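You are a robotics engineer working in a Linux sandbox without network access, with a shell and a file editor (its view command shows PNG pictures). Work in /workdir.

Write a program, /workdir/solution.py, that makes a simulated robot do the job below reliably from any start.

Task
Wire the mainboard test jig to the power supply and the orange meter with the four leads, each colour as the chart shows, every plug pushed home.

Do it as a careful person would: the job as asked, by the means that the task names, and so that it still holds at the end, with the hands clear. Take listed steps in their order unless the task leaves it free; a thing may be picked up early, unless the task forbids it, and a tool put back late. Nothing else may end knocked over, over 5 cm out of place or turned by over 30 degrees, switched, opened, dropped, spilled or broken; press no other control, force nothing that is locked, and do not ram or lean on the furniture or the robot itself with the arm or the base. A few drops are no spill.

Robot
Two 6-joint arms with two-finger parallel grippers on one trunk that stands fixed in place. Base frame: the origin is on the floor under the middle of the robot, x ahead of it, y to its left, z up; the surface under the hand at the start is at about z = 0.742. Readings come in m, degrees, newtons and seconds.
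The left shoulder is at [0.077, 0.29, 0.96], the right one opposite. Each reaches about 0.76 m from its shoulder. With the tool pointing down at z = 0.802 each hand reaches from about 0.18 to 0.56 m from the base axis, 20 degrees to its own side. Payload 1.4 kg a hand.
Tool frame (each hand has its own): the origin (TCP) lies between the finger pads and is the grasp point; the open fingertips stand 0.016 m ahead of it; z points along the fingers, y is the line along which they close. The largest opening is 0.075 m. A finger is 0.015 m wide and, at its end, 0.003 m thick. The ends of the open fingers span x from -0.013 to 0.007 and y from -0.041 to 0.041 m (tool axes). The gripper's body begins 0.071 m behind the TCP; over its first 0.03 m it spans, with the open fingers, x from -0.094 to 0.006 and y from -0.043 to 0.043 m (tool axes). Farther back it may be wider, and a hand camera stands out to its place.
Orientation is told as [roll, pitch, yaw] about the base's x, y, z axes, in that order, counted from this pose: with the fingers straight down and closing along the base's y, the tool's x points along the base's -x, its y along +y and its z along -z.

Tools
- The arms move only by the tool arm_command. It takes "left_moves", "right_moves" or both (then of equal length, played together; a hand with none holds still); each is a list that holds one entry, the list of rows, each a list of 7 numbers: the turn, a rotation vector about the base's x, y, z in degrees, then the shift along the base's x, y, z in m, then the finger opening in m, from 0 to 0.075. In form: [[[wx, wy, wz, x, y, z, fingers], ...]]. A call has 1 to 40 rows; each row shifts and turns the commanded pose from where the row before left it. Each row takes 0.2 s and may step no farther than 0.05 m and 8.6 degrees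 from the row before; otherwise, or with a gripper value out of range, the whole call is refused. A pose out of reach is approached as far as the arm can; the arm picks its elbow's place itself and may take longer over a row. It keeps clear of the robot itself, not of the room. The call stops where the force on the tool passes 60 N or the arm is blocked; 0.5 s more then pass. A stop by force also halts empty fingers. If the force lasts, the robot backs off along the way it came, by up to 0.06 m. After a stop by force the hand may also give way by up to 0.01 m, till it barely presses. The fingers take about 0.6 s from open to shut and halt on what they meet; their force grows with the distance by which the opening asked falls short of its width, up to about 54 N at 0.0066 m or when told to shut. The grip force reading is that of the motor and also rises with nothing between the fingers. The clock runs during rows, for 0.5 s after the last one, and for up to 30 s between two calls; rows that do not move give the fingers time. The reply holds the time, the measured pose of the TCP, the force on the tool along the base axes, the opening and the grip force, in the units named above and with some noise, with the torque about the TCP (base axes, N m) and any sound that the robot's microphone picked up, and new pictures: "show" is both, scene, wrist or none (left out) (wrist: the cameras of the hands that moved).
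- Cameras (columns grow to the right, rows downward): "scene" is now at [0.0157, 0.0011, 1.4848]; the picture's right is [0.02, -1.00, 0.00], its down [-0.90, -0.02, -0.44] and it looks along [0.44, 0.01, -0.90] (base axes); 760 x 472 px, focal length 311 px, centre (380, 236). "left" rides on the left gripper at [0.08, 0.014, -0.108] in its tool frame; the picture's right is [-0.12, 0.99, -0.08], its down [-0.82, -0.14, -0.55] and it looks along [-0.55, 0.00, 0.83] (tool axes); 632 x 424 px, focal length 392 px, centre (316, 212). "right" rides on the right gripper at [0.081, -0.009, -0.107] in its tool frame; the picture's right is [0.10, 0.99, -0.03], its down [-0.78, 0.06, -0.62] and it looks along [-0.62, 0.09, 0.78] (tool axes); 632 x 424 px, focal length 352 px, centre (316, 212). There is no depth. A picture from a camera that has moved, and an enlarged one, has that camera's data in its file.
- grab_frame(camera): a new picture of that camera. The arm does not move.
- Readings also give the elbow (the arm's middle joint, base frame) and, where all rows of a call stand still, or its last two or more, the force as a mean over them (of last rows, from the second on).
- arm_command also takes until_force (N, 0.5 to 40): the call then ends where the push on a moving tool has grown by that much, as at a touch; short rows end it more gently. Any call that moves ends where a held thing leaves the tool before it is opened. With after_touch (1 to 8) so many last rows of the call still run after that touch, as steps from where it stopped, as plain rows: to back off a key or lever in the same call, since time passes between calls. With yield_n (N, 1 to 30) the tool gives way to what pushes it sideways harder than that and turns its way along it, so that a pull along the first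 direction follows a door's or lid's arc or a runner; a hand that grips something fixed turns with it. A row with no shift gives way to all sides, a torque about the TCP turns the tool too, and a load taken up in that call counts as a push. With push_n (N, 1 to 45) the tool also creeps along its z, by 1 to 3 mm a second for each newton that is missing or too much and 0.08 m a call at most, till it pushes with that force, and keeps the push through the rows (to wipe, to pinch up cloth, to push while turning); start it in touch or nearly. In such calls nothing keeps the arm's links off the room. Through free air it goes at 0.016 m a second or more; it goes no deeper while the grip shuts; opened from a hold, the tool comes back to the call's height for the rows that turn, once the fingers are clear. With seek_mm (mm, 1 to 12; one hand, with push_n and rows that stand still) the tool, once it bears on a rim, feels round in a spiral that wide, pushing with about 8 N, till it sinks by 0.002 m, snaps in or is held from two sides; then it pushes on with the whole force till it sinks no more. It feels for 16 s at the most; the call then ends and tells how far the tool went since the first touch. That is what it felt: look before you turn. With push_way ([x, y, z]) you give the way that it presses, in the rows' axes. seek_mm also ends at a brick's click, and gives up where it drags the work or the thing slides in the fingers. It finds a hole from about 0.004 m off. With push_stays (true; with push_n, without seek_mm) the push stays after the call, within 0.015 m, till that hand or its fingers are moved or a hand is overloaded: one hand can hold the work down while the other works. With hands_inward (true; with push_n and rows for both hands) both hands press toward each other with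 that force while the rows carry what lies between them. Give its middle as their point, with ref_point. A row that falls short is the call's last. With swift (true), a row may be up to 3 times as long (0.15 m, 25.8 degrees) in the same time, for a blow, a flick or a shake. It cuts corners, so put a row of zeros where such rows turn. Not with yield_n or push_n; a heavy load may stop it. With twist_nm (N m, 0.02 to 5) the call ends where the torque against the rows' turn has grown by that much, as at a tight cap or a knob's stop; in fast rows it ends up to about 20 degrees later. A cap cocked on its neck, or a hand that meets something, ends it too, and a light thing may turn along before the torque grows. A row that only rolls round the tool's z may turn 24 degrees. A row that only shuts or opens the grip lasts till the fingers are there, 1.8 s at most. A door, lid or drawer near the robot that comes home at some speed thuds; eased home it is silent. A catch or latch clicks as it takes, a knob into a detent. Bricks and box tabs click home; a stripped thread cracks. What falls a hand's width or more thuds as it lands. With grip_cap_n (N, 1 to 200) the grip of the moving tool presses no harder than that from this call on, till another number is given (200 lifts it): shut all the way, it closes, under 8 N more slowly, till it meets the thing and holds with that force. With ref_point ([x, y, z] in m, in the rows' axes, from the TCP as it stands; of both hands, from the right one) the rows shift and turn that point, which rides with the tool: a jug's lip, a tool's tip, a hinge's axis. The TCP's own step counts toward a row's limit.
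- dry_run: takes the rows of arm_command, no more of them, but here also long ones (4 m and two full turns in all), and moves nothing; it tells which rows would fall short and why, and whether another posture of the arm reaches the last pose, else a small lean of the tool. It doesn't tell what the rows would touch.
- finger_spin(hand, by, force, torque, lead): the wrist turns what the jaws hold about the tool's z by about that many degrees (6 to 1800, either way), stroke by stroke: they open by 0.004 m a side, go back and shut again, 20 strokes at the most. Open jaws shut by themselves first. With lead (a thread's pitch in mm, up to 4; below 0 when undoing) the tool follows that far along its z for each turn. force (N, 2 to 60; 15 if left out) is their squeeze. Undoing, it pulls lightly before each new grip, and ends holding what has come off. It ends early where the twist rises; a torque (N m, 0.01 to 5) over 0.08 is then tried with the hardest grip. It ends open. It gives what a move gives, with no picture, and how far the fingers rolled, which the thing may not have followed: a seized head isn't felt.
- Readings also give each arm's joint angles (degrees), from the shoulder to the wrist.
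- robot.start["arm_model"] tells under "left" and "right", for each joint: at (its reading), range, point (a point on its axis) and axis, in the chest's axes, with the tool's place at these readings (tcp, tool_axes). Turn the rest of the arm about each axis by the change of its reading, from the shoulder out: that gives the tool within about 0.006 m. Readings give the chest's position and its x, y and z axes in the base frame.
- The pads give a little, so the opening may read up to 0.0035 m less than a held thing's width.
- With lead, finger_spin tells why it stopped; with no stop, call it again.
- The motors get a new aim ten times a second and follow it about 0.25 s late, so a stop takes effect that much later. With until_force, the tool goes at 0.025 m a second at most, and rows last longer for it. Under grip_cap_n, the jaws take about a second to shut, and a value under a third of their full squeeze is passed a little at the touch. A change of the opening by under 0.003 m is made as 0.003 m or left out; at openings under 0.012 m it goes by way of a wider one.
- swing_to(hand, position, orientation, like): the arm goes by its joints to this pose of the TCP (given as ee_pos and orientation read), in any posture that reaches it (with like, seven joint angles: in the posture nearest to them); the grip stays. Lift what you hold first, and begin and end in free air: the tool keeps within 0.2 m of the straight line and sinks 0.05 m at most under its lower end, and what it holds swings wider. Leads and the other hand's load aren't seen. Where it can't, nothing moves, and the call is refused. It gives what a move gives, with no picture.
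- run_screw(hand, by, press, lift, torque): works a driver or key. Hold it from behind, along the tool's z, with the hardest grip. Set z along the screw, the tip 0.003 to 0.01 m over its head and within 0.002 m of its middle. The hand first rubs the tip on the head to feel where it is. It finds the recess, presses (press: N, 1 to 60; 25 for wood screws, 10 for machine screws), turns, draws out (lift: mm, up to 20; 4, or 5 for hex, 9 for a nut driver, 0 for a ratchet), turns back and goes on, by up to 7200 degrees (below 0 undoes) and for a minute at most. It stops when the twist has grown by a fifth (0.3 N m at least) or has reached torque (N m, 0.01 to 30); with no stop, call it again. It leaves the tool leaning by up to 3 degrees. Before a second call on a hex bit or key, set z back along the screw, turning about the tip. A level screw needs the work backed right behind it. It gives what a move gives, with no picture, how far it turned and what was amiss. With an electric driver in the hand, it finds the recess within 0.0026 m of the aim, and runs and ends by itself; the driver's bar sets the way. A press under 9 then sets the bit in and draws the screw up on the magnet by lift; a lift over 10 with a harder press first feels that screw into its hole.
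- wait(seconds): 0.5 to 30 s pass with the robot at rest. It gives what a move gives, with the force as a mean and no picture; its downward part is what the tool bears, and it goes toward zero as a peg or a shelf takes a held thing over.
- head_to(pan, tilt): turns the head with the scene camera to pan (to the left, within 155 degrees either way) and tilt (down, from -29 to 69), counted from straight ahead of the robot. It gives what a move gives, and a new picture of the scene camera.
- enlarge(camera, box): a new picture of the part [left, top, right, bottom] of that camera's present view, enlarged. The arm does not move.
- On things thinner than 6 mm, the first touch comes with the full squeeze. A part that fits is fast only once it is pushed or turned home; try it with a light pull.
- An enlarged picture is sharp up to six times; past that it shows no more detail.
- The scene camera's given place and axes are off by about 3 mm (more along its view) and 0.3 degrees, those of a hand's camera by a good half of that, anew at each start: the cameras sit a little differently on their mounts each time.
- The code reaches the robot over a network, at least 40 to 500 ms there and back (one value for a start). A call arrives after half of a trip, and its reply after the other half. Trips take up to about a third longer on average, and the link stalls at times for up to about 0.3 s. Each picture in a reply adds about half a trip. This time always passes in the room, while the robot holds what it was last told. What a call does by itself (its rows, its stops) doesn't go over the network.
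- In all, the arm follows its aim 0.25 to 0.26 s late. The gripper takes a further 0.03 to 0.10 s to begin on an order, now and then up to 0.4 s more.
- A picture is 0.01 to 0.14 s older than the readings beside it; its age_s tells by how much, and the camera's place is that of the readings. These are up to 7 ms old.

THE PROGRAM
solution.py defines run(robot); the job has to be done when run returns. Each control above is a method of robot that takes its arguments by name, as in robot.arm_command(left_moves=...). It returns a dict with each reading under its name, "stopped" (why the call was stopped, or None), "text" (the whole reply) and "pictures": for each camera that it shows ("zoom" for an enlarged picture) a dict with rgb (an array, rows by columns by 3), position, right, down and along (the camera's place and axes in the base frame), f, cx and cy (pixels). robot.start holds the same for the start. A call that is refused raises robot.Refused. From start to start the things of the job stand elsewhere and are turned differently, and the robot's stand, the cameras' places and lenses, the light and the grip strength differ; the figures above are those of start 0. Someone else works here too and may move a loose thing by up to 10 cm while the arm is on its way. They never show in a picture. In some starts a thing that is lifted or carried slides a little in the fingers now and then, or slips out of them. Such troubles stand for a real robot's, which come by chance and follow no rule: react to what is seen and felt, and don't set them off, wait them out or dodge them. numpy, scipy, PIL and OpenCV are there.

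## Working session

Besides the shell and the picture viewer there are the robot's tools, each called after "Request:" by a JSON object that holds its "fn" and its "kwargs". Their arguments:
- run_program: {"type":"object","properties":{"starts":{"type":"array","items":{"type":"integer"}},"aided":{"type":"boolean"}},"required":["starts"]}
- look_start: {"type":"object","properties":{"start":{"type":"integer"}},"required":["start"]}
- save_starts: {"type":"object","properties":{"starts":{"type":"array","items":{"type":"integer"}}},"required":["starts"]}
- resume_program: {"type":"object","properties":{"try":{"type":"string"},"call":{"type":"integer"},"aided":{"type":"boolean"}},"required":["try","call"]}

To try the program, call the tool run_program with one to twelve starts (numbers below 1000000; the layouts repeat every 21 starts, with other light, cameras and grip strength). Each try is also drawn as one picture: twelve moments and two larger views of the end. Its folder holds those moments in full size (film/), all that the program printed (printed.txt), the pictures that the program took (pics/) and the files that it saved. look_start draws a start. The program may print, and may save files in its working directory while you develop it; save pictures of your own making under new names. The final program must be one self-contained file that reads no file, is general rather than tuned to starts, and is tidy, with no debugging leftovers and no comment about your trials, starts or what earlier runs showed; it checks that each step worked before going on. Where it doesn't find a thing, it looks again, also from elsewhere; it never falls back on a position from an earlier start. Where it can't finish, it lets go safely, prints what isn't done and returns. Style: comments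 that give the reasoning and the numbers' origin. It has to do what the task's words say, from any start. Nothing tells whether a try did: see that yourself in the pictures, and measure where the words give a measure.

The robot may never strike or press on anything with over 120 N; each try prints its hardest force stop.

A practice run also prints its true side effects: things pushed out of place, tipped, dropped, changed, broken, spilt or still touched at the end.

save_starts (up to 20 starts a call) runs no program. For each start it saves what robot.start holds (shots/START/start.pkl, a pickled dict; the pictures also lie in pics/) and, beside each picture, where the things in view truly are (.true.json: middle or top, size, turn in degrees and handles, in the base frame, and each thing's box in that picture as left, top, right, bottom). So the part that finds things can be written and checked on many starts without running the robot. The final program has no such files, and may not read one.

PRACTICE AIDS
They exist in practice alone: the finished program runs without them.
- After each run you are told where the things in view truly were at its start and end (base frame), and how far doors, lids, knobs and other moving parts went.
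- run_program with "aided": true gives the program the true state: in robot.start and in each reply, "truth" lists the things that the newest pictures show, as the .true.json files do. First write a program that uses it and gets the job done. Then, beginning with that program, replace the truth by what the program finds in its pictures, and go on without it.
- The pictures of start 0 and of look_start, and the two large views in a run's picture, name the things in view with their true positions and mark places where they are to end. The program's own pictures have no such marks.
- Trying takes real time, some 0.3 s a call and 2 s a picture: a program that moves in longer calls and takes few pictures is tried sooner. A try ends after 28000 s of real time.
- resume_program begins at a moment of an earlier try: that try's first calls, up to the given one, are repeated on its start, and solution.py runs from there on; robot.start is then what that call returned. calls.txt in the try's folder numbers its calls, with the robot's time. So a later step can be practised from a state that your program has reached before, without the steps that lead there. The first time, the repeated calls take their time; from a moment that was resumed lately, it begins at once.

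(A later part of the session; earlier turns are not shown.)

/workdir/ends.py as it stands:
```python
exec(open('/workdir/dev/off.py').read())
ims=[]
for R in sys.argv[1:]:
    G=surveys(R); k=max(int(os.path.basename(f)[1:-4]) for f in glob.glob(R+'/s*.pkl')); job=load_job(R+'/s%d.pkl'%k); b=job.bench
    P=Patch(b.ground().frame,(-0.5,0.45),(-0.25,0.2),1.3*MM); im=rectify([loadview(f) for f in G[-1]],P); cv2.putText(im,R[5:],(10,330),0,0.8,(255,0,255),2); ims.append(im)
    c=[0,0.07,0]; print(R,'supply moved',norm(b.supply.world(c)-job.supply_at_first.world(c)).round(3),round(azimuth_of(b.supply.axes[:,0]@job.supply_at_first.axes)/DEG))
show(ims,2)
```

```bash
cd /workdir && cat src/j_job.py
```

```text
# ---------------------------------------------------------------- the job


# `lifts` are the places over which a loose lead is to be held up. `options` are the good ways into the socket, and
# `insertion` is the one to take, or None if the plug is first to be laid ready for them.
Task = namedtuple('Task', 'cost name plug lifts options insertion')


class Job:
    def __init__(self, robot):
        self.link = Link(robot)
        self.bench = Bench(self.link)
        self.pilots = [Pilot(Arm(self.link, side), self.bench) for side in ('left', 'right')]
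        self.pilots[0].mate, self.pilots[1].mate = self.pilots[::-1]
        self.random = np.random.default_rng(0)
        self.wiring, self.tries, self.wipes = {}, Counter(), Counter()
        self.failures = Counter()       # for each socket, how many of the latest tries in a row have gone wrong

    def look(self, points, focal, understand):
        """Take pictures of the points until they are understood, with the head turned another way each time."""
        for pan in (0, 20, -20):
            try:
                return understand(self.bench.photograph(points, focal, pan))
            except Failed as trouble:
                print(f'Looking again: {trouble}.')
        raise Failed('the pictures could not be made sense of')

    def prepare(self):
        bench = self.bench
        for pilot in self.pilots:
            pilot.arm.move([Arm.PARK])
            calibrate_mount(pilot.arm)
        ahead = np.transpose(grid(np.arange(0.2, 0.76, 0.05), np.arange(-0.55, 0.56, 0.05), [bench.height]))
        self.look(ahead, 1150, bench.find_fixtures)
        self.wiring = self.look(bench.chart.points()[::50, ::50], 700, bench.read_chart)
        self.survey()
        calibrate(self.pilots, bench)
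        self.look([bench.sockets[name].panel.origin for name in SOCKET_NAMES[3:]], 1150, bench.find_fixtures)
        self.survey()
        self.supply_at_first = bench.supply

    def survey(self):
        self.look(self.bench.ground().points()[::50, ::50], 1150, self.bench.survey)

    def partner(self, name):
        """The socket for the other end of the same lead."""
        return next(other for other in self.wiring if self.wiring[other] == self.wiring[name] and other != name)

    def side(self, name):
        """-1 for a socket whose lead goes to the supply on the left, 1 if it goes to the meter on the right."""
        return -1 if 'supply' in name + self.partner(name) else 1

    def open_sockets(self):
        """The sockets whose turn it is. The jig is screwed down and comes first; the light meter comes last,
        when little is left to do that could pull at it. A socket that keeps failing is put off, then given up."""
        def rank(name):
            return self.tries[name] // 8, ['jig', 'supply', 'meter'].index(name.split()[0])

        names = [name for name in self.wiring if name not in self.bench.wired and self.tries[name] < 16]
        return [name for name in names if rank(name) == min(map(rank, names))]

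    def trail(self, name):
        """Points from which a lead is to hang on its way to this socket, so that its lower plug comes to lie in the
        open on the lead's own side, with the cable straight and in front of the devices."""
        bench, colour = self.bench, self.wiring[name]
        places = self.random.uniform(MAT.low, MAT.high, (3000, 3)) * [1, 1, 0]
        spots = bench.frame.world(places[self.side(name) * places[:, 0] > 0.1])
        front = pierce(bench.sockets[name].panel.world([0, -0.11, 0]), UP, bench.frame)
        free = bench.free_ground(colour, np.linspace(spots, (spots + front) / 2, 10))
        cost = 5 * np.maximum(0.06 - free[0], 0) + np.maximum(0.03 - free, 0).mean(0)
        cost += np.abs(norm(spots - front) - 0.28) - 0.3 * np.abs(bench.frame.local(spots)[:, 0])
        cost += 3 * np.maximum(0.14 - norm(spots - bench.supply.origin), 0)     # its tall case would bar the hand
        spot = spots[cost.argmin()]
        return [spot + along * (front - spot) + height * LEAD_LENGTH * UP
                for along, height in ((0, 1.1), (0.1, 0.78), (0.75, 0.45))]

    def resting_places(self, plug, options=(), avoid=()):
        """Poses on the mat round a plug, as middles and azimuths, and the cost of its lying there.

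        A plug springs back by about 0.02 m and 25 degrees when it is let go. So it is not enough that one of
        the insertions can take it as it is laid: the poses round that one have to do too."""
        bench = self.bench
        x, _, z = bench.frame.local(plug.middle)
        starts = np.maximum(MAT.low[:2], [x - 0.3, -1]) + self.random.uniform(0, 0.025, 2)
        ranges = (np.arange(starts[0], min(x + 0.3, MAT.high[0]), 0.025), np.arange(starts[1], MAT.high[1], 0.025),
                  plug.azimuth + np.arange(0, 360, 20) * DEG)
        xs, ys, azimuths = grid(*ranges)
        middles, ready = bench.frame.world(np.c_[xs, ys, z + 0 * xs]), np.zeros(len(xs), bool)
        for option in options:
            ready[~ready] = can_take(option.pilot, option.hold, middles[~ready], azimuths[~ready])
        costs = 60 * np.maximum(0.04 - bench.free_ground(plug.colour, middles), 0)
        costs += 100 * np.maximum(0.03 - bench.slack(plug.colour, middles), 0)
        for point in avoid:
            costs += 8 * np.maximum(0.035 - norm(middles - point), 0)
        # The wider blur leads toward good poses that one move does not reach.
        for weight, blur in ((6, [0.8, 0.8, 1.25]), (3, [4, 1, 3])):
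            chance = ndimage.gaussian_filter(ready.reshape([len(values) for values in ranges]) * 1.0, blur,
                                             mode=['constant', 'constant', 'wrap'])
            costs += weight * (1 - chance.ravel())
        return middles, azimuths, costs

    @staticmethod
    def choose_place(pilot, hold, plug, places):
        """The cost and the pose of the best of the resting places in which this hold can lay the plug."""
        middles, azimuths, costs = places
        # A plug that is led pin first draws its cable straight behind it, and then stays as it is laid.
        shifts = middles - plug.middle - 0.05 * heading(azimuths)
        costs = costs + 6 * norm(shifts) - 6 * np.minimum((shifts * heading(azimuths)).sum(1), 0)
        costs += 0.4 * wrapped(azimuths - plug.azimuth) ** 2
        for some in np.array_split(np.argsort(costs), 20)[:12]:
            some = some[can_take(pilot, hold, middles[some], azimuths[some])]
            if len(some):
                return costs[some[0]], Frame.level(middles[some[0]], azimuths[some[0]])
        return np.inf, None

    def grips(self, plug):
        """Ways to take hold of a lead's end, as (cost, the plug as if its cable were straight, how far behind it)."""
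        bench, course = self.bench, self.bench.course(plug)
        grips = [(bench.crowding(plug.colour, plug.middle, plug.azimuth, PLUG_WIDTH) / 30, plug, 0)] if plug.score else []
        seen = sample(bench.maps[plug.colour], bench.ground().pixel(course))
        lengths = np.cumsum(norm(np.diff(course, axis=0)))
        for i in range(15, len(course) - 15, 8):
            back, azimuth = lengths[i], azimuth_of(course[i - 15] - course[i + 15])
            if 0.035 < back < 0.19 and seen[i - 15:i + 15].mean() > 0.8:
                grips.append((1 + 15 * back + bench.crowding(plug.colour, course[i], azimuth, 4 * MM) / 30,
                              plug._replace(middle=course[i] + back * heading(azimuth), azimuth=azimuth), back))
        return grips

    def lay_ready(self, plug, options, whim):
        """Move a plug that cannot be taken for its socket as it lies, by its body or else by its cable."""
        ways = [(cost + 0.01 * abs(lean) + whim * self.random.random(), pilot, end, back,
                 hold_at(lean * DEG, camera_ahead, back, self.bench.scale * PLUG_WIDTH))
                for cost, end, back in self.grips(plug)
                for pilot, camera_ahead, lean in itertools.product(self.pilots, (True, False), (0, 25, -25))]
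        # Beyond its first 0.16 m the cable will stay where it lies, and the plug should not be laid on it.
        places, plans = self.resting_places(plug, options, avoid=self.bench.course(plug)[200::10]), []
        for cost, pilot, end, back, hold in sorted(ways, key=lambda way: way[0]):
            if len(plans) < 8 and can_take(pilot, hold, end.middle, [end.azimuth])[0]:
                more, place = self.choose_place(pilot, hold, end, places)
                plans.append((cost + more, pilot, end, back, hold, place))
        cost, pilot, end, back, hold, place = min(plans, key=lambda plan: plan[0], default=[None] * 6)
        if not place:
            print('  rake')
            return rake(self.pilots, plug)
        print('  stage', pilot.arm.side, round(cost, 2), round(back, 3), self.bench.frame.local([end.middle, place.origin])[:, :2].ravel().round(3), round(end.azimuth / DEG), round(azimuth_of(place.axes[:, 0]) / DEG))
        pick(pilot, end, hold, CABLE_READS if back else PLUG_READS)
        lay_down(pilot, place)

    def turn_to(self, colour):
        for pilot in self.pilots:
            pilot.colour = colour

    def options(self, name):
        """The good ways into a socket, the best first. Each failure makes the choice wider."""
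        self.turn_to(self.wiring[name])
        toward = unit(self.bench.sockets[self.partner(name)].panel.origin - self.bench.sockets[name].panel.origin)
        options = sorted((option for pilot in self.pilots for option in insertions(pilot, name, toward)),
                         key=lambda option: option.cost)
        return [option for option in options if option.cost < options[0].cost + 1 + 0.3 * self.tries[name]]

    def supply_turn(self, names):
        """By how much the supply has to be turned for a hand to get at these sockets. In all it stays within 22 degrees."""
        bench, supply, costs = self.bench, self.bench.supply, {}
        turned = azimuth_of(supply.axes[:, 0] @ self.supply_at_first.axes)
        for angle in np.array([0, -7, 7, -14, 14]) * DEG:
            if not costs or (costs[0] > 4 and abs(turned + angle) < 22 * DEG):
                bench.place_supply(supply @ Frame.level(SUPPLY_PIVOT, angle) @ Frame.level(-SUPPLY_PIVOT, 0))
                worst = max(min((option.cost for option in self.options(name)), default=20) for name in names)
                costs[angle] = worst + 2.5 * (angle != 0) + 4 * abs(angle)
        bench.place_supply(supply)
        return min(costs, key=costs.get)

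    def tasks(self, name):
        """What could be done next for this socket, one task for each loose plug of its colour."""
        bench, colour, options = self.bench, self.wiring[name], self.options(name)
        trail = [] if bench.anchors(colour) else self.trail(name)
        for plug in bench.plugs:
            if plug.colour == colour and options:
                course, free = bench.course(plug), bench.uncovered(plug)
                covered = 1 - len(free) / len(course)
                # Cables that lie on this one ride up on its far plug by a hand's length before they slide off,
                # and that should be well away from the bench's edge.
                x, y, _ = bench.frame.local(free[-1])
                top = bench.frame.world([x, np.clip(y, -0.14, -0.1), LEAD_LENGTH + 0.07 + 0.18 * (covered > 0)])
                lifts = trail and [top, *trail]
                crowding = bench.crowding(colour, plug.middle, plug.azimuth, PLUG_WIDTH)
                # Of two sockets, the one goes first that the other's lead will arch over.
                cost = (covered > 0) + 4 * covered + min(crowding / 30, 3) + 0.5 * self.tries[name]
                cost += {'jig GND': 1, 'jig REF': 1, 'meter V': 3}.get(name, 0)
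                # A plug in front of the supply goes before another one is plugged in above it.
                cost -= 3 * ('supply' in name and norm(plug.middle - bench.supply.origin) < 0.08)
                print('   task', name, bench.frame.local(plug.middle)[:2].round(2), round(plug.azimuth / DEG), 'covered %.1f' % covered, 'crowd', crowding, round(cost, 1))
                # An arm that has to stretch beyond 0.5 m cannot hold a lead up as high as it should.
                extras = np.array([option.cost + sum(10 * max(norm((spot - option.pilot.arm.foot)[:2]) - 0.5, 0)
                                                     for spot in lifts) for option in options])
                good = [option._replace(cost=extra) for option, extra in zip(options, extras - extras.min())
                        if extra < 2]
                # Where it has failed twice running, the plug had better lie somewhere else.
                yield Task(cost + (-1 if self.failures[name] % 3 == 2 else 2), name, plug, lifts, good, None)
                for option in good:
                    if (plug.score and crowding <= 20 + 10 * self.tries[name] and
                            can_take(option.pilot, option.hold, plug.middle, [plug.azimuth])[0]):
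                        extra = self.random.uniform(0, 2) if self.failures[name] else option.cost
                        yield Task(cost + (option.cost + extra) / 2, name, plug, lifts, good, option)

    def work_on(self, task):
        """Plug the task's socket, or else lay its plug ready for that."""
        bench, name, insertion = self.bench, task.name, task.insertion
        self.turn_to(task.plug.colour)
        print(name, task.plug.colour, bench.frame.local(task.plug.middle)[:2].round(2), insertion and (insertion.pilot.arm.side, round(insertion.cost, 1), insertion.hold.axes[0].round(2)))
        cable = 'supply' not in name and self.wipes[name] < 2 and bench.cable_over(name, task.plug.colour)
        if cable:       # what still seems to lie there after two wipes arches high above the socket
            self.wipes[name] += 1
            print('  wipe', cable)
            return wipe_off(self.pilots, *cable)
        if not insertion:
            return self.lay_ready(task.plug, task.options, whim=0.3 + min(self.failures[name], 3))
        pilot = insertion.pilot
        pick(pilot, task.plug, insertion.hold, PLUG_READS)
        # The leads lie woven together, and would hook into each other once both their ends were in. So a loose
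        # one is peeled up, lifted free, and trailed down again on its own side on the way to the socket.
        for top in task.lifts:
            dangle(pilot, top)
        hole = sight_socket(insertion, name)
        if hole is None and 'supply' in name and self.tries[name] % 2:
            raise Failed('it was not seen where it had been')
        if pilot.arm.read('grip_width') < PLUG_READS[0]:
            raise Failed('the plug has slipped from the fingers')
        pin = Pin(insertion, bench.sockets[name].panel.origin if hole is None else hole, 5 + self.tries[name] / 3)
        bench.snapped[name] = pin.insert(twist=40 if 'supply' in name else 14)
        bench.wired[name] = task.plug.colour

    def put_down(self, pilot):
        """Lay what the hand holds on free ground nearby."""
        if pilot.arm.grip(0) < CABLE_READS[0]:
            pilot.hold = None
            return
        held = pilot.arm.frame() @ pilot.hold.inverse()
        below = pierce(held.origin, UP, self.bench.ground().frame)
        plug = Plug(pilot.colour, below, azimuth_of(held.axes[:, 1]) - 90 * DEG, 1)
        _, place = self.choose_place(pilot, pilot.hold, plug, self.resting_places(plug))
        if not place:
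            raise Failed(f'no place was found for the {pilot.colour} lead')
        lay_down(pilot, place)

    def clear_away(self):
        """Lay down whatever is held, and park. A hand that cannot lay its lead down lets go where it is."""
        for attempt, pilot in itertools.product(range(6), self.pilots):
            try:
                if pilot.hold and attempt < 3:
                    self.put_down(pilot)
                if pilot.arm.opening == 0:
                    pilot.arm.grip(JAW_GAP)
                pilot.hold = None
                if not pilot.parked():
                    pilot.hop(Arm.PARK)
            except Failed as trouble:
                print(f'Clearing away: {trouble}.')

    def step(self):
        """Do the most promising thing for the sockets whose turn it is."""
        names = self.open_sockets()
        angle = 'supply' in names[0] and self.supply_turn(names)
        tasks = [] if angle else [task for name in names for task in self.tasks(name)]
        task = min(tasks, key=lambda task: task.cost, default=None)
        name = task.name if task else names[0]
        self.tries[name] += 1
        try:
            if angle:
                print('turning supply', angle / DEG)
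                turn_supply(self.pilots, angle)
            elif task:
                self.work_on(task)
            else:
                raise Failed('neither arm reaches it')
            self.failures[name] = 0
        except Failed as trouble:
            self.failures[name] += 1
            print(f'{name}: {trouble}.')
        self.clear_away()
        self.survey()

    def report(self):
        doubts = [f'{name} has no plug' if name not in self.bench.wired else
                  f'the plug in {name} was not heard to snap home' if not self.bench.snapped[name] else
                  f'the plug in {name} was not seen at the end' if name in self.bench.unseen else None
                  for name in self.wiring] or ['the chart was not read']
        print(f"Not done: {'; '.join(filter(None, doubts))}." if any(doubts) else 'All eight plugs are home.')


def run(robot):
    job = Job(robot)
    try:
        job.prepare()
        while job.open_sockets():
            job.step()
    except Failed as trouble:
        print(f'Giving up: {trouble}.')
    job.report()
```

Request:
{"fn": "run_program", "kwargs": {"starts": [87,89,92,105,106,108,109,110,111,112,113,114]}}

```text
start 87: the program ran to its end; ended at 1209 s after 672 calls; force stops 0; side effects: none; picture: runs/065_start87/film.png
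truly, at the start (base frame, m): red patch lead middle [0.358, -0.004, 0.744]; red banana plug middle [0.313, 0.218, 0.745], turned -14.0 degrees; red banana plug middle [0.418, -0.229, 0.745], turned 6.0 degrees; yellow patch lead middle [0.369, -0.036, 0.744]; yellow banana plug middle [0.421, 0.18, 0.745], turned -42.0 degrees; yellow banana plug middle [0.336, -0.261, 0.745], turned -12.0 degrees; black patch lead middle [0.364, 0.175, 0.742]; black banana plug middle [0.392, 0.41, 0.745], turned -7.0 degrees; black banana plug middle [0.336, -0.059, 0.745], turned -7.0 degrees; blue patch lead middle [0.368, -0.175, 0.744]; blue banana plug middle [0.349, 0.058, 0.749], turned 13.0 degrees; blue banana plug middle [0.366, -0.411, 0.745], turned 0.0 degrees; small power supply middle [0.543, 0.281, 0.8], turned -132.0 degrees; orange meter middle [0.532, -0.305, 0.757], turned -92.0 degrees
truly, at the end (base frame, m): red patch lead middle [0.459, 0.2, 0.769]; red banana plug middle [0.5, 0.086, 0.774], turned 67.0 degrees; red banana plug middle [0.467, 0.305, 0.771], turned 47.0 degrees; yellow patch lead middle [0.502, -0.209, 0.789]; yellow banana plug middle [0.479, -0.328, 0.778], turned -3.0 degrees; yellow banana plug middle [0.494, -0.112, 0.775], turned -75.0 degrees; black patch lead middle [0.477, 0.204, 0.786]; black banana plug middle [0.499, 0.029, 0.774], turned 135.0 degrees; black banana plug middle [0.513, 0.354, 0.771], turned 48.0 degrees; blue patch lead middle [0.474, -0.148, 0.789]; blue banana plug middle [0.48, -0.302, 0.778], turned 73.0 degrees; blue banana plug middle [0.496, -0.056, 0.775], turned -71.0 degrees; door lever middle [0.132, 0.645, 1.02], turned to -0.0 degrees (shut 0.0, open 40.0)
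truly, parts that move: door lever turns from 0 (shut) to 40 (open) degrees: -0 at the start, -0 to -0 on the way, -0 at the end

start 89: the program ran to its end; ended at 1523 s after 779 calls; force stops 0; side effects: none; picture: runs/065_start89/film.png
truly, at the start (base frame, m): red patch lead middle [0.395, 0.058, 0.75]; red banana plug middle [0.406, 0.291, 0.751], turned 3.0 degrees; red banana plug middle [0.398, -0.17, 0.756], turned 15.0 degrees; yellow patch lead middle [0.4, -0.018, 0.75]; yellow banana plug middle [0.394, 0.209, 0.751], turned 15.0 degrees; yellow banana plug middle [0.404, -0.249, 0.751], turned 2.0 degrees; black patch lead middle [0.387, 0.133, 0.749]; black banana plug middle [0.34, 0.363, 0.751], turned 10.0 degrees; black banana plug middle [0.435, -0.096, 0.751], turned 13.0 degrees; blue patch lead middle [0.4, -0.094, 0.75]; blue banana plug middle [0.372, 0.136, 0.751], turned 0.0 degrees; blue banana plug middle [0.441, -0.323, 0.751], turned 1.0 degrees; small power supply middle [0.536, 0.316, 0.806], turned -73.0 degrees; orange meter middle [0.537, -0.218, 0.763], turned -92.0 degrees
truly, at the end (base frame, m): red patch lead middle [0.413, 0.203, 0.773]; red banana plug middle [0.507, 0.171, 0.781], turned 170.0 degrees; red banana plug middle [0.476, 0.265, 0.777], turned 107.0 degrees; yellow patch lead middle [0.462, -0.093, 0.791]; yellow banana plug middle [0.485, -0.241, 0.785], turned 116.0 degrees; yellow banana plug middle [0.501, -0.024, 0.78], turned -62.0 degrees; black patch lead middle [0.42, 0.175, 0.771]; black banana plug middle [0.505, 0.115, 0.78], turned 71.0 degrees; black banana plug middle [0.458, 0.33, 0.777], turned 106.0 degrees; blue patch lead middle [0.549, -0.089,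 0.813]; blue banana plug middle [0.485, -0.216, 0.784], turned -71.0 degrees; blue banana plug middle [0.502, 0.032, 0.781], turned 120.0 degrees

start 92: the program ran to its end; ended at 2675 s after 1461 calls; force stops 1, the hardest at 65 N; side effects: none; picture: runs/065_start92/film.png
truly, at the start (base frame, m): red patch lead middle [0.316, 0.126, 0.753]; red banana plug middle [0.254, 0.343, 0.755], turned -8.0 degrees; red banana plug middle [0.403, -0.088, 0.755], turned 37.0 degrees; yellow patch lead middle [0.399, 0.035, 0.753]; yellow banana plug middle [0.251, 0.215, 0.755], turned 33.0 degrees; yellow banana plug middle [0.486, -0.172, 0.755], turned 4.0 degrees; black patch lead middle [0.323, 0.134, 0.753]; black banana plug middle [0.187, 0.307, 0.755], turned 6.0 degrees; black banana plug middle [0.525, 0.018, 0.755], turned 70.0 degrees; blue patch lead middle [0.355, -0.118, 0.751]; blue banana plug middle [0.236, 0.081, 0.755], turned 37.0 degrees; blue banana plug middle [0.516, -0.248, 0.755], turned 92.0 degrees; small power supply middle [0.314, 0.451, 0.812], turned -43.0 degrees
truly, at the end (base frame, m): red patch lead middle [0.311, 0.239, 0.813]; red banana plug middle [0.387, 0.269, 0.785], turned -7.0 degrees; red banana plug middle [0.335, 0.34, 0.782], turned -27.0 degrees; yellow patch lead middle [0.544, 0.028, 0.808]; yellow banana plug middle [0.591, -0.096, 0.79], turned -4.0 degrees; yellow banana plug middle [0.49, 0.094, 0.785], turned -55.0 degrees; black patch lead middle [0.283, 0.131, 0.77]; black banana plug middle [0.416, 0.219, 0.785], turned -4.0 degrees; blue patch lead middle [0.58, 0.058, 0.84]; blue banana plug middle [0.46, 0.144, 0.785], turned 129.0 degrees; blue banana plug middle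 [0.577, -0.073, 0.789], turned -60.0 degrees

start 105: the program ran to its end; ended at 1502 s after 870 calls; force stops 0; side effects: none; picture: runs/065_start105/film.png
truly, at the start (base frame, m): red patch lead middle [0.351, 0.104, 0.746]; red banana plug middle [0.37, 0.328, 0.748], turned -31.0 degrees; red banana plug middle [0.405, -0.122, 0.748], turned 11.0 degrees; yellow patch lead middle [0.353, -0.127, 0.746]; yellow banana plug middle [0.399, 0.093, 0.748], turned -16.0 degrees; yellow banana plug middle [0.399, -0.34, 0.748], turned -4.0 degrees; black patch lead middle [0.279, 0.0, 0.746]; black banana plug middle [0.247, 0.222, 0.748], turned 14.0 degrees; black banana plug middle [0.23, -0.222, 0.748], turned -8.0 degrees; blue patch lead middle [0.265, -0.127, 0.745]; blue banana plug middle [0.234, 0.091, 0.748], turned 33.0 degrees; blue banana plug middle [0.316, -0.331, 0.748], turned 37.0 degrees; small power supply middle [0.447, 0.247, 0.806], turned -87.0 degrees; orange meter middle [0.504, -0.289, 0.76], turned -86.0 degrees
truly, at the end (base frame, m): red patch lead middle [0.357, 0.145, 0.789]; red banana plug middle [0.372, 0.202, 0.775], turned 97.0 degrees; red banana plug middle [0.435, 0.1, 0.779], turned -47.0 degrees; yellow patch lead middle [0.419, -0.176, 0.8]; yellow banana plug middle [0.452, -0.318, 0.782], turned 91.0 degrees; yellow banana plug middle [0.448, -0.104, 0.779], turned -70.0 degrees; black patch lead middle [0.379, 0.16, 0.775]; black banana plug middle [0.439, 0.042, 0.779], turned 60.0 degrees; black banana plug middle [0.365, 0.271, 0.775], turned -85.0 degrees; blue patch lead middle [0.427, -0.141, 0.79]; blue banana plug middle [0.45, -0.292, 0.784], turned 94.0 degrees;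 blue banana plug middle [0.444, -0.046, 0.779], turned -62.0 degrees

start 106: the program ran to its end; ended at 1425 s after 747 calls; force stops 0; side effects: none; picture: runs/065_start106/film.png
truly, at the start (base frame, m): red patch lead middle [0.391, 0.231, 0.745]; red banana plug middle [0.345, 0.439, 0.748], turned 46.0 degrees; red banana plug middle [0.425, 0.009, 0.748], turned 23.0 degrees; yellow patch lead middle [0.361, 0.015, 0.745]; yellow banana plug middle [0.28, 0.217, 0.748], turned 38.0 degrees; yellow banana plug middle [0.345, -0.21, 0.748], turned -30.0 degrees; black patch lead middle [0.262, 0.138, 0.747]; black banana plug middle [0.275, 0.349, 0.749], turned 26.0 degrees; black banana plug middle [0.326, -0.071, 0.748], turned 31.0 degrees; blue patch lead middle [0.356, 0.082, 0.746]; blue banana plug middle [0.281, 0.301, 0.748], turned 19.0 degrees; blue banana plug middle [0.475, -0.118, 0.748], turned 29.0 degrees; small power supply middle [0.508, 0.439, 0.804], turned -102.0 degrees; orange meter middle [0.566, -0.149, 0.76], turned -82.0 degrees
truly, at the end (base frame, m): red patch lead middle [0.361, 0.323, 0.781]; red banana plug middle [0.43, 0.421, 0.775], turned -101.0 degrees; red banana plug middle [0.468, 0.23, 0.778], turned -33.0 degrees; yellow patch lead middle [0.477, -0.044, 0.798]; yellow banana plug middle [0.518, -0.182, 0.781], turned 36.0 degrees; yellow banana plug middle [0.496, 0.035, 0.779], turned -56.0 degrees; black patch lead middle [0.402, 0.324, 0.786]; black banana plug middle [0.446, 0.487, 0.775], turned -103.0 degrees; black banana plug middle [0.476, 0.174, 0.778], turned -34.0 degrees; blue patch lead middle [0.523, -0.039, 0.815]; blue banana plug middle [0.488, 0.091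, 0.778], turned 71.0 degrees; blue banana plug middle [0.514, -0.156, 0.781], turned -156.0 degrees

start 108: the program ran to its end; ended at 1300 s after 730 calls; force stops 0; side effects: none; picture: runs/065_start108/film.png
truly, at the start (base frame, m): red patch lead middle [0.358, -0.001, 0.744]; red banana plug middle [0.311, 0.223, 0.745], turned -9.0 degrees; red banana plug middle [0.418, -0.226, 0.745], turned 8.0 degrees; yellow patch lead middle [0.369, -0.036, 0.744]; yellow banana plug middle [0.421, 0.181, 0.745], turned -40.0 degrees; yellow banana plug middle [0.335, -0.263, 0.745], turned -14.0 degrees; black patch lead middle [0.364, 0.175, 0.742]; black banana plug middle [0.392, 0.41, 0.745], turned -7.0 degrees; black banana plug middle [0.336, -0.059, 0.745], turned -7.0 degrees; blue patch lead middle [0.368, -0.174, 0.744]; blue banana plug middle [0.349, 0.06, 0.749], turned 13.0 degrees; blue banana plug middle [0.366, -0.41, 0.745], turned 0.0 degrees; small power supply middle [0.543, 0.281, 0.8], turned -132.0 degrees; orange meter middle [0.532, -0.305, 0.757], turned -92.0 degrees
truly, at the end (base frame, m): red patch lead middle [0.434, 0.181, 0.763]; red banana plug middle [0.501, 0.086, 0.774], turned 67.0 degrees; red banana plug middle [0.468, 0.304, 0.771], turned 48.0 degrees; yellow patch lead middle [0.454, -0.181, 0.79]; yellow banana plug middle [0.478, -0.329, 0.778], turned -180.0 degrees; yellow banana plug middle [0.494, -0.112, 0.774], turned -75.0 degrees; black patch lead middle [0.466, 0.204, 0.778]; black banana plug middle [0.499, 0.029, 0.774], turned 136.0 degrees; black banana plug middle [0.512, 0.355, 0.771], turned -132.0 degrees; blue patch lead middle [0.476, -0.156, 0.788]; blue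 banana plug middle [0.479, -0.303, 0.778], turned 2.0 degrees; blue banana plug middle [0.496, -0.056, 0.775], turned -71.0 degrees; door lever middle [0.132, 0.645, 1.02], turned to -0.0 degrees (shut 0.0, open 40.0)
truly, parts that move: door lever turns from 0 (shut) to 40 (open) degrees: -0 at the start, -0 to -0 on the way, -0 at the end

start 109: the program ran to its end; ended at 1168 s after 715 calls; force stops 0; side effects: none; picture: runs/065_start109/film.png
truly, at the start (base frame, m): red patch lead middle [0.397, -0.114, 0.75]; red banana plug middle [0.441, 0.11, 0.752], turned -1.0 degrees; red banana plug middle [0.345, -0.315, 0.752], turned 40.0 degrees; yellow patch lead middle [0.369, -0.176, 0.749]; yellow banana plug middle [0.41, 0.037, 0.752], turned -8.0 degrees; yellow banana plug middle [0.35, -0.39, 0.752], turned 34.0 degrees; black patch lead middle [0.36, 0.048, 0.749]; black banana plug middle [0.399, 0.275, 0.752], turned -2.0 degrees; black banana plug middle [0.275, -0.168, 0.752], turned -16.0 degrees; blue patch lead middle [0.31, -0.202, 0.749]; blue banana plug middle [0.344, 0.031, 0.752], turned -4.0 degrees; blue banana plug middle [0.289, -0.434, 0.752], turned 6.0 degrees; orange meter middle [0.474, -0.433, 0.764], turned -100.0 degrees; small power supply middle [0.564, 0.124, 0.808], turned -73.0 degrees
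truly, at the end (base frame, m): red patch lead middle [0.446, 0.007, 0.774]; red banana plug middle [0.505, 0.07, 0.779], turned -72.0 degrees; red banana plug middle [0.497, -0.043, 0.782], turned -60.0 degrees; yellow patch lead middle [0.493, -0.346, 0.812]; yellow banana plug middle [0.463, -0.237, 0.782], turned 33.0 degrees; yellow banana plug middle [0.418, -0.449, 0.785], turned -17.0 degrees; black patch lead middle [0.406, 0.018, 0.786]; black banana plug middle [0.485, 0.135, 0.779], turned -75.0 degrees; black banana plug middle [0.487, -0.098, 0.782], turned -72.0 degrees; blue patch lead middle [0.449, -0.306, 0.803]; blue banana plug middle [0.473, -0.182, 0.782], turned 32.0 degrees; blue banana plug middle [0.423, -0.424, 0.785], turned 166.0 degrees; door lever middle [0.208, 0.562, 1.027], turned to -0.0 degrees (shut 0.0, open 40.0)
truly, parts that move: door lever turns from 0 (shut) to 40 (open) degrees: -0 at the start, -0 to -0 on the way, -0 at the end

start 110: the program ran to its end; ended at 1803 s after 1078 calls; force stops 0; side effects: none; picture: runs/065_start110/film.png
truly, at the start (base frame, m): red patch lead middle [0.396, 0.058, 0.75]; red banana plug middle [0.407, 0.291, 0.751], turned 3.0 degrees; red banana plug middle [0.398, -0.17, 0.755], turned 15.0 degrees; yellow patch lead middle [0.4, -0.018, 0.75]; yellow banana plug middle [0.391, 0.208, 0.751], turned 17.0 degrees; yellow banana plug middle [0.404, -0.25, 0.751], turned 2.0 degrees; black patch lead middle [0.388, 0.133, 0.749]; black banana plug middle [0.34, 0.363, 0.751], turned 10.0 degrees; black banana plug middle [0.434, -0.097, 0.751], turned 12.0 degrees; blue patch lead middle [0.401, -0.094, 0.75]; blue banana plug middle [0.372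, 0.136, 0.751], turned 1.0 degrees; blue banana plug middle [0.441, -0.323, 0.751], turned 1.0 degrees; small power supply middle [0.536, 0.316, 0.806], turned -73.0 degrees; orange meter middle [0.537, -0.218, 0.763], turned -92.0 degrees
truly, at the end (base frame, m): red patch lead middle [0.427, 0.209, 0.773]; red banana plug middle [0.507, 0.171, 0.781], turned 165.0 degrees; red banana plug middle [0.48, 0.263, 0.777], turned 108.0 degrees; yellow patch lead middle [0.462, -0.094, 0.798]; yellow banana plug middle [0.484, -0.241, 0.784], turned 116.0 degrees; yellow banana plug middle [0.501, -0.024, 0.78], turned -64.0 degrees; black patch lead middle [0.417, 0.182, 0.775]; black banana plug middle [0.505, 0.115, 0.78], turned 72.0 degrees; black banana plug middle [0.46, 0.327, 0.777], turned -72.0 degrees; blue patch lead middle [0.503, -0.085, 0.796]; blue banana plug middle [0.502, 0.032, 0.781], turned -59.0 degrees; blue banana plug middle [0.485, -0.216, 0.784], turned -71.0 degrees

start 111: the program ran to its end; ended at 1122 s after 625 calls; force stops 0; side effects: none; picture: runs/065_start111/film.png
truly, at the start (base frame, m): red patch lead middle [0.385, 0.296, 0.734]; red banana plug middle [0.329, 0.527, 0.737], turned 15.0 degrees; red banana plug middle [0.453, 0.068, 0.737], turned 15.0 degrees; yellow patch lead middle [0.43, 0.028, 0.734]; yellow banana plug middle [0.321, 0.208, 0.737], turned 34.0 degrees; yellow banana plug middle [0.477, -0.17, 0.737], turned -13.0 degrees; black patch lead middle [0.313, 0.157, 0.735]; black banana plug middle [0.331, 0.369, 0.737], turned 30.0 degrees; black banana plug middle [0.337, -0.057, 0.737], turned 31.0 degrees; blue patch lead middle [0.359, 0.007, 0.735]; blue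 banana plug middle [0.26, 0.209, 0.737], turned -6.0 degrees; blue banana plug middle [0.518, -0.169, 0.738], turned 38.0 degrees; small power supply middle [0.502, 0.457, 0.796], turned -105.0 degrees
truly, at the end (base frame, m): red patch lead middle [0.377, 0.392, 0.783]; red banana plug middle [0.419, 0.442, 0.765], turned 75.0 degrees; red banana plug middle [0.477, 0.279, 0.768], turned -29.0 degrees; yellow patch lead middle [0.54, -0.031, 0.786]; yellow banana plug middle [0.522, 0.075, 0.768], turned 119.0 degrees; yellow banana plug middle [0.559, -0.135, 0.773], turned -155.0 degrees; black patch lead middle [0.417, 0.372, 0.783]; black banana plug middle [0.439, 0.511, 0.765], turned -105.0 degrees; black banana plug middle [0.49, 0.22, 0.768], turned -30.0 degrees; blue patch lead middle [0.504, 0.04, 0.779]; blue banana plug middle [0.509, 0.133, 0.768], turned -53.0 degrees

start 112: the program ran to its end; ended at 1369 s after 786 calls; force stops 1, the hardest at 60 N; side effects: none; picture: runs/065_start112/film.png
truly, at the start (base frame, m): red patch lead middle [0.459, -0.018, 0.747]; red banana plug middle [0.48, 0.219, 0.749], turned -5.0 degrees; red banana plug middle [0.442, -0.255, 0.75], turned -3.0 degrees; yellow patch lead middle [0.44, -0.152, 0.749]; yellow banana plug middle [0.5, 0.068, 0.749], turned -35.0 degrees; yellow banana plug middle [0.433, -0.385, 0.749], turned 4.0 degrees; black patch lead middle [0.323, 0.025, 0.746]; black banana plug middle [0.416, 0.215, 0.749], turned -62.0 degrees; black banana plug middle [0.362, -0.198, 0.749], turned 16.0 degrees; blue patch lead middle [0.296, -0.243, 0.746]; blue banana plug middle [0.409, -0.045, 0.749], turned -60.0 degrees; blue banana plug middle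 [0.246, -0.467, 0.749], turned 7.0 degrees; small power supply middle [0.628, 0.147, 0.808], turned -76.0 degrees; orange meter middle [0.548, -0.388, 0.762], turned -98.0 degrees
truly, at the end (base frame, m): red patch lead middle [0.488, -0.002, 0.778]; red banana plug middle [0.558, 0.009, 0.782], turned 66.0 degrees; red banana plug middle [0.568, 0.097, 0.777], turned 103.0 degrees; yellow patch lead middle [0.533, -0.294, 0.803]; yellow banana plug middle [0.489, -0.407, 0.785], turned 8.0 degrees; yellow banana plug middle [0.528, -0.199, 0.781], turned -82.0 degrees; black patch lead middle [0.488, 0.01, 0.775]; black banana plug middle [0.549, -0.05, 0.781], turned 62.0 degrees; black banana plug middle [0.553, 0.167, 0.778], turned 104.0 degrees; blue patch lead middle [0.57, -0.265, 0.809]; blue banana plug middle [0.537, -0.139, 0.781], turned 34.0 degrees; blue banana plug middle [0.493, -0.38, 0.785], turned -5.0 degrees

start 113: the program ran to its end; ended at 1730 s after 1030 calls; force stops 0; side effects: none; picture: runs/065_start113/film.png
truly, at the start (base frame, m): red patch lead middle [0.314, 0.124, 0.753]; red banana plug middle [0.254, 0.338, 0.755], turned -11.0 degrees; red banana plug middle [0.403, -0.086, 0.755], turned 42.0 degrees; yellow patch lead middle [0.401, 0.033, 0.753]; yellow banana plug middle [0.263, 0.219, 0.755], turned 25.0 degrees; yellow banana plug middle [0.486, -0.172, 0.755], turned 5.0 degrees; black patch lead middle [0.321, 0.131, 0.753]; black banana plug middle [0.193, 0.302, 0.755], turned -2.0 degrees; black banana plug middle [0.524, 0.02, 0.755], turned 73.0 degrees; blue patch lead middle [0.355, -0.118, 0.751]; blue banana plug middle [0.236, 0.081, 0.755], turned 37.0 degrees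; blue banana plug middle [0.515, -0.247, 0.755], turned 92.0 degrees; small power supply middle [0.314, 0.451, 0.812], turned -43.0 degrees
truly, at the end (base frame, m): red patch lead middle [0.283, 0.249, 0.785]; red banana plug middle [0.304, 0.368, 0.781], turned 146.0 degrees; red banana plug middle [0.387, 0.269, 0.785], turned -18.0 degrees; yellow patch lead middle [0.563, 0.039, 0.809]; yellow banana plug middle [0.59, -0.096, 0.789], turned -5.0 degrees; yellow banana plug middle [0.49, 0.094, 0.786], turned -56.0 degrees; black patch lead middle [0.307, 0.179, 0.773]; black banana plug middle [0.264, 0.274, 0.755], turned -35.0 degrees; black banana plug middle [0.416, 0.219, 0.785], turned -12.0 degrees; blue patch lead middle [0.573, 0.059, 0.82]; blue banana plug middle [0.46, 0.144, 0.785], turned 128.0 degrees; blue banana plug middle [0.577, -0.074, 0.788], turned -151.0 degrees

start 114: the program ran to its end; ended at 1349 s after 798 calls; force stops 0; side effects: none; picture: runs/065_start114/film.png
truly, at the start (base frame, m): red patch lead middle [0.444, 0.029, 0.742]; red banana plug middle [0.469, 0.26, 0.745], turned -12.0 degrees; red banana plug middle [0.383, -0.175, 0.745], turned -68.0 degrees; yellow patch lead middle [0.379, -0.215, 0.742]; yellow banana plug middle [0.401, 0.019, 0.745], turned -5.0 degrees; yellow banana plug middle [0.36, -0.45, 0.745], turned -5.0 degrees; black patch lead middle [0.326, 0.059, 0.743]; black banana plug middle [0.397, 0.271, 0.745], turned -30.0 degrees; black banana plug middle [0.339, -0.169, 0.745], turned 1.0 degrees; blue patch lead middle [0.291, -0.139, 0.742]; blue banana plug middle [0.352, 0.074, 0.745], turned 5.0 degrees; blue banana plug middle [0.259, -0.363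, 0.745], turned -14.0 degrees; orange meter middle [0.461, -0.387, 0.757], turned -104.0 degrees; small power supply middle [0.592, 0.193, 0.8], turned -97.0 degrees
truly, at the end (base frame, m): red patch lead middle [0.466, 0.062, 0.77]; red banana plug middle [0.516, -0.001, 0.774], turned 60.0 degrees; red banana plug middle [0.522, 0.165, 0.771], turned -95.0 degrees; yellow patch lead middle [0.374, -0.283, 0.846]; yellow banana plug middle [0.467, -0.189, 0.774], turned 28.0 degrees; yellow banana plug middle [0.405, -0.398, 0.778], turned -95.0 degrees; black patch lead middle [0.46, 0.063, 0.771]; black banana plug middle [0.502, -0.055, 0.774], turned 59.0 degrees; black banana plug middle [0.528, 0.231, 0.771], turned 85.0 degrees; blue patch lead middle [0.501, -0.282, 0.845]; blue banana plug middle [0.481, -0.136, 0.774], turned 30.0 degrees; blue banana plug middle [0.411, -0.374, 0.778], turned -97.0 degrees; door lever middle [0.277, 0.626, 1.02], turned to -0.0 degrees (shut 0.0, open 40.0)
truly, parts that move: door lever turns from 0 (shut) to 40 (open) degrees: -0 at the start, -0 to -0 on the way, -0 at the end
```

```bash
cd /workdir && for s in 87 89 92 105 106 108 109 110 111 112 113 114; do echo "== $s"; grep -v "^ \|KEPT\|^mount\|^cal" runs/065_start$s/printed.txt | cut -c1-170 | grep -v "^\(jig\|supply\|meter\) [A-Za-z0-9+ -]* \(red\|black\|blue\|yellow\) \[" | head -30; done; python3 ends.py runs/065_start{87,89,92,105,106,108,109,110,111,112,113,114}
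```

```text
== 87
All eight plugs are home.
== 89
supply +: the pin did not meet the panel where it should, so the plug or the panel has shifted.
All eight plugs are home.
== 92
jig 19 V: no free way was found for the left arm.
jig 19 V: stopped in row 2 (left hand): the force on the tool passed its limit at 65 N (the readings are from after the stop); the commanded pose is now the measured one.
turning supply 14.0
turning supply 14.0
Not done: supply - has no plug.
== 105
supply -: the pin did not meet the panel where it should, so the plug or the panel has shifted.
All eight plugs are home.
== 106
All eight plugs are home.
== 108
All eight plugs are home.
== 109
All eight plugs are home.
== 110
Easing off: stopped in row 6 (right hand): the arm was blocked; the commanded pose is now the measured one.
jig REF: the plug fell out of the socket.
supply +: the fingers stayed 13.6 mm apart and did not get the red lead.
supply +: the fingers stayed 13.6 mm apart and did not get the red lead.
supply +: the fingers stayed 13.6 mm apart and did not get the red lead.
supply +: the fingers stayed 13.6 mm apart and did not get the red lead.
supply +: the fingers stayed 13.6 mm apart and did not get the red lead.
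supply +: the fingers stayed 13.6 mm apart and did not get the red lead.
supply +: the fingers stayed 13.6 mm apart and did not get the red lead.
supply +: the fingers stayed 13.2 mm apart and did not get the red lead.
All eight plugs are home.
== 111
All eight plugs are home.
== 112
jig REF: stopped in row 1 (right hand): the force on the tool passed its limit at 60 N (the readings are from after the stop); the commanded pose is now the measured one.
All eight plugs are home.
== 113
turning supply 14.0
turning supply 14.0
turning supply 14.0
turning supply 14.0
turning supply 14.0
Clearing away: no free way was found for the left arm.
turning supply 14.0
turning supply 14.0
turning supply 14.0
turning supply 7.0
turning supply 7.0
turning supply 7.0
turning supply 7.0
turning supply 7.0
turning supply 7.0
turning supply 7.0
Clearing away: no free way was found for the left arm.
Clearing away: no free way was found for the left arm.
turning supply 7.0
Not done: supply - has no plug.
== 114
All eight plugs are home.
runs/065_start87 supply moved 0.0 0
runs/065_start89 supply moved 0.002 -2
runs/065_start92 supply moved 0.036 16
runs/065_start105 supply moved 0.005 4
runs/065_start106 supply moved 0.0 0
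runs/065_start108 supply moved 0.0 0
runs/065_start109 supply moved 0.0 0
runs/065_start110 supply moved 0.001 0
runs/065_start111 supply moved 0.0 0
runs/065_start112 supply moved 0.007 -2
runs/065_start113 supply moved 0.004 8
runs/065_start114 supply moved 0.004 2
```

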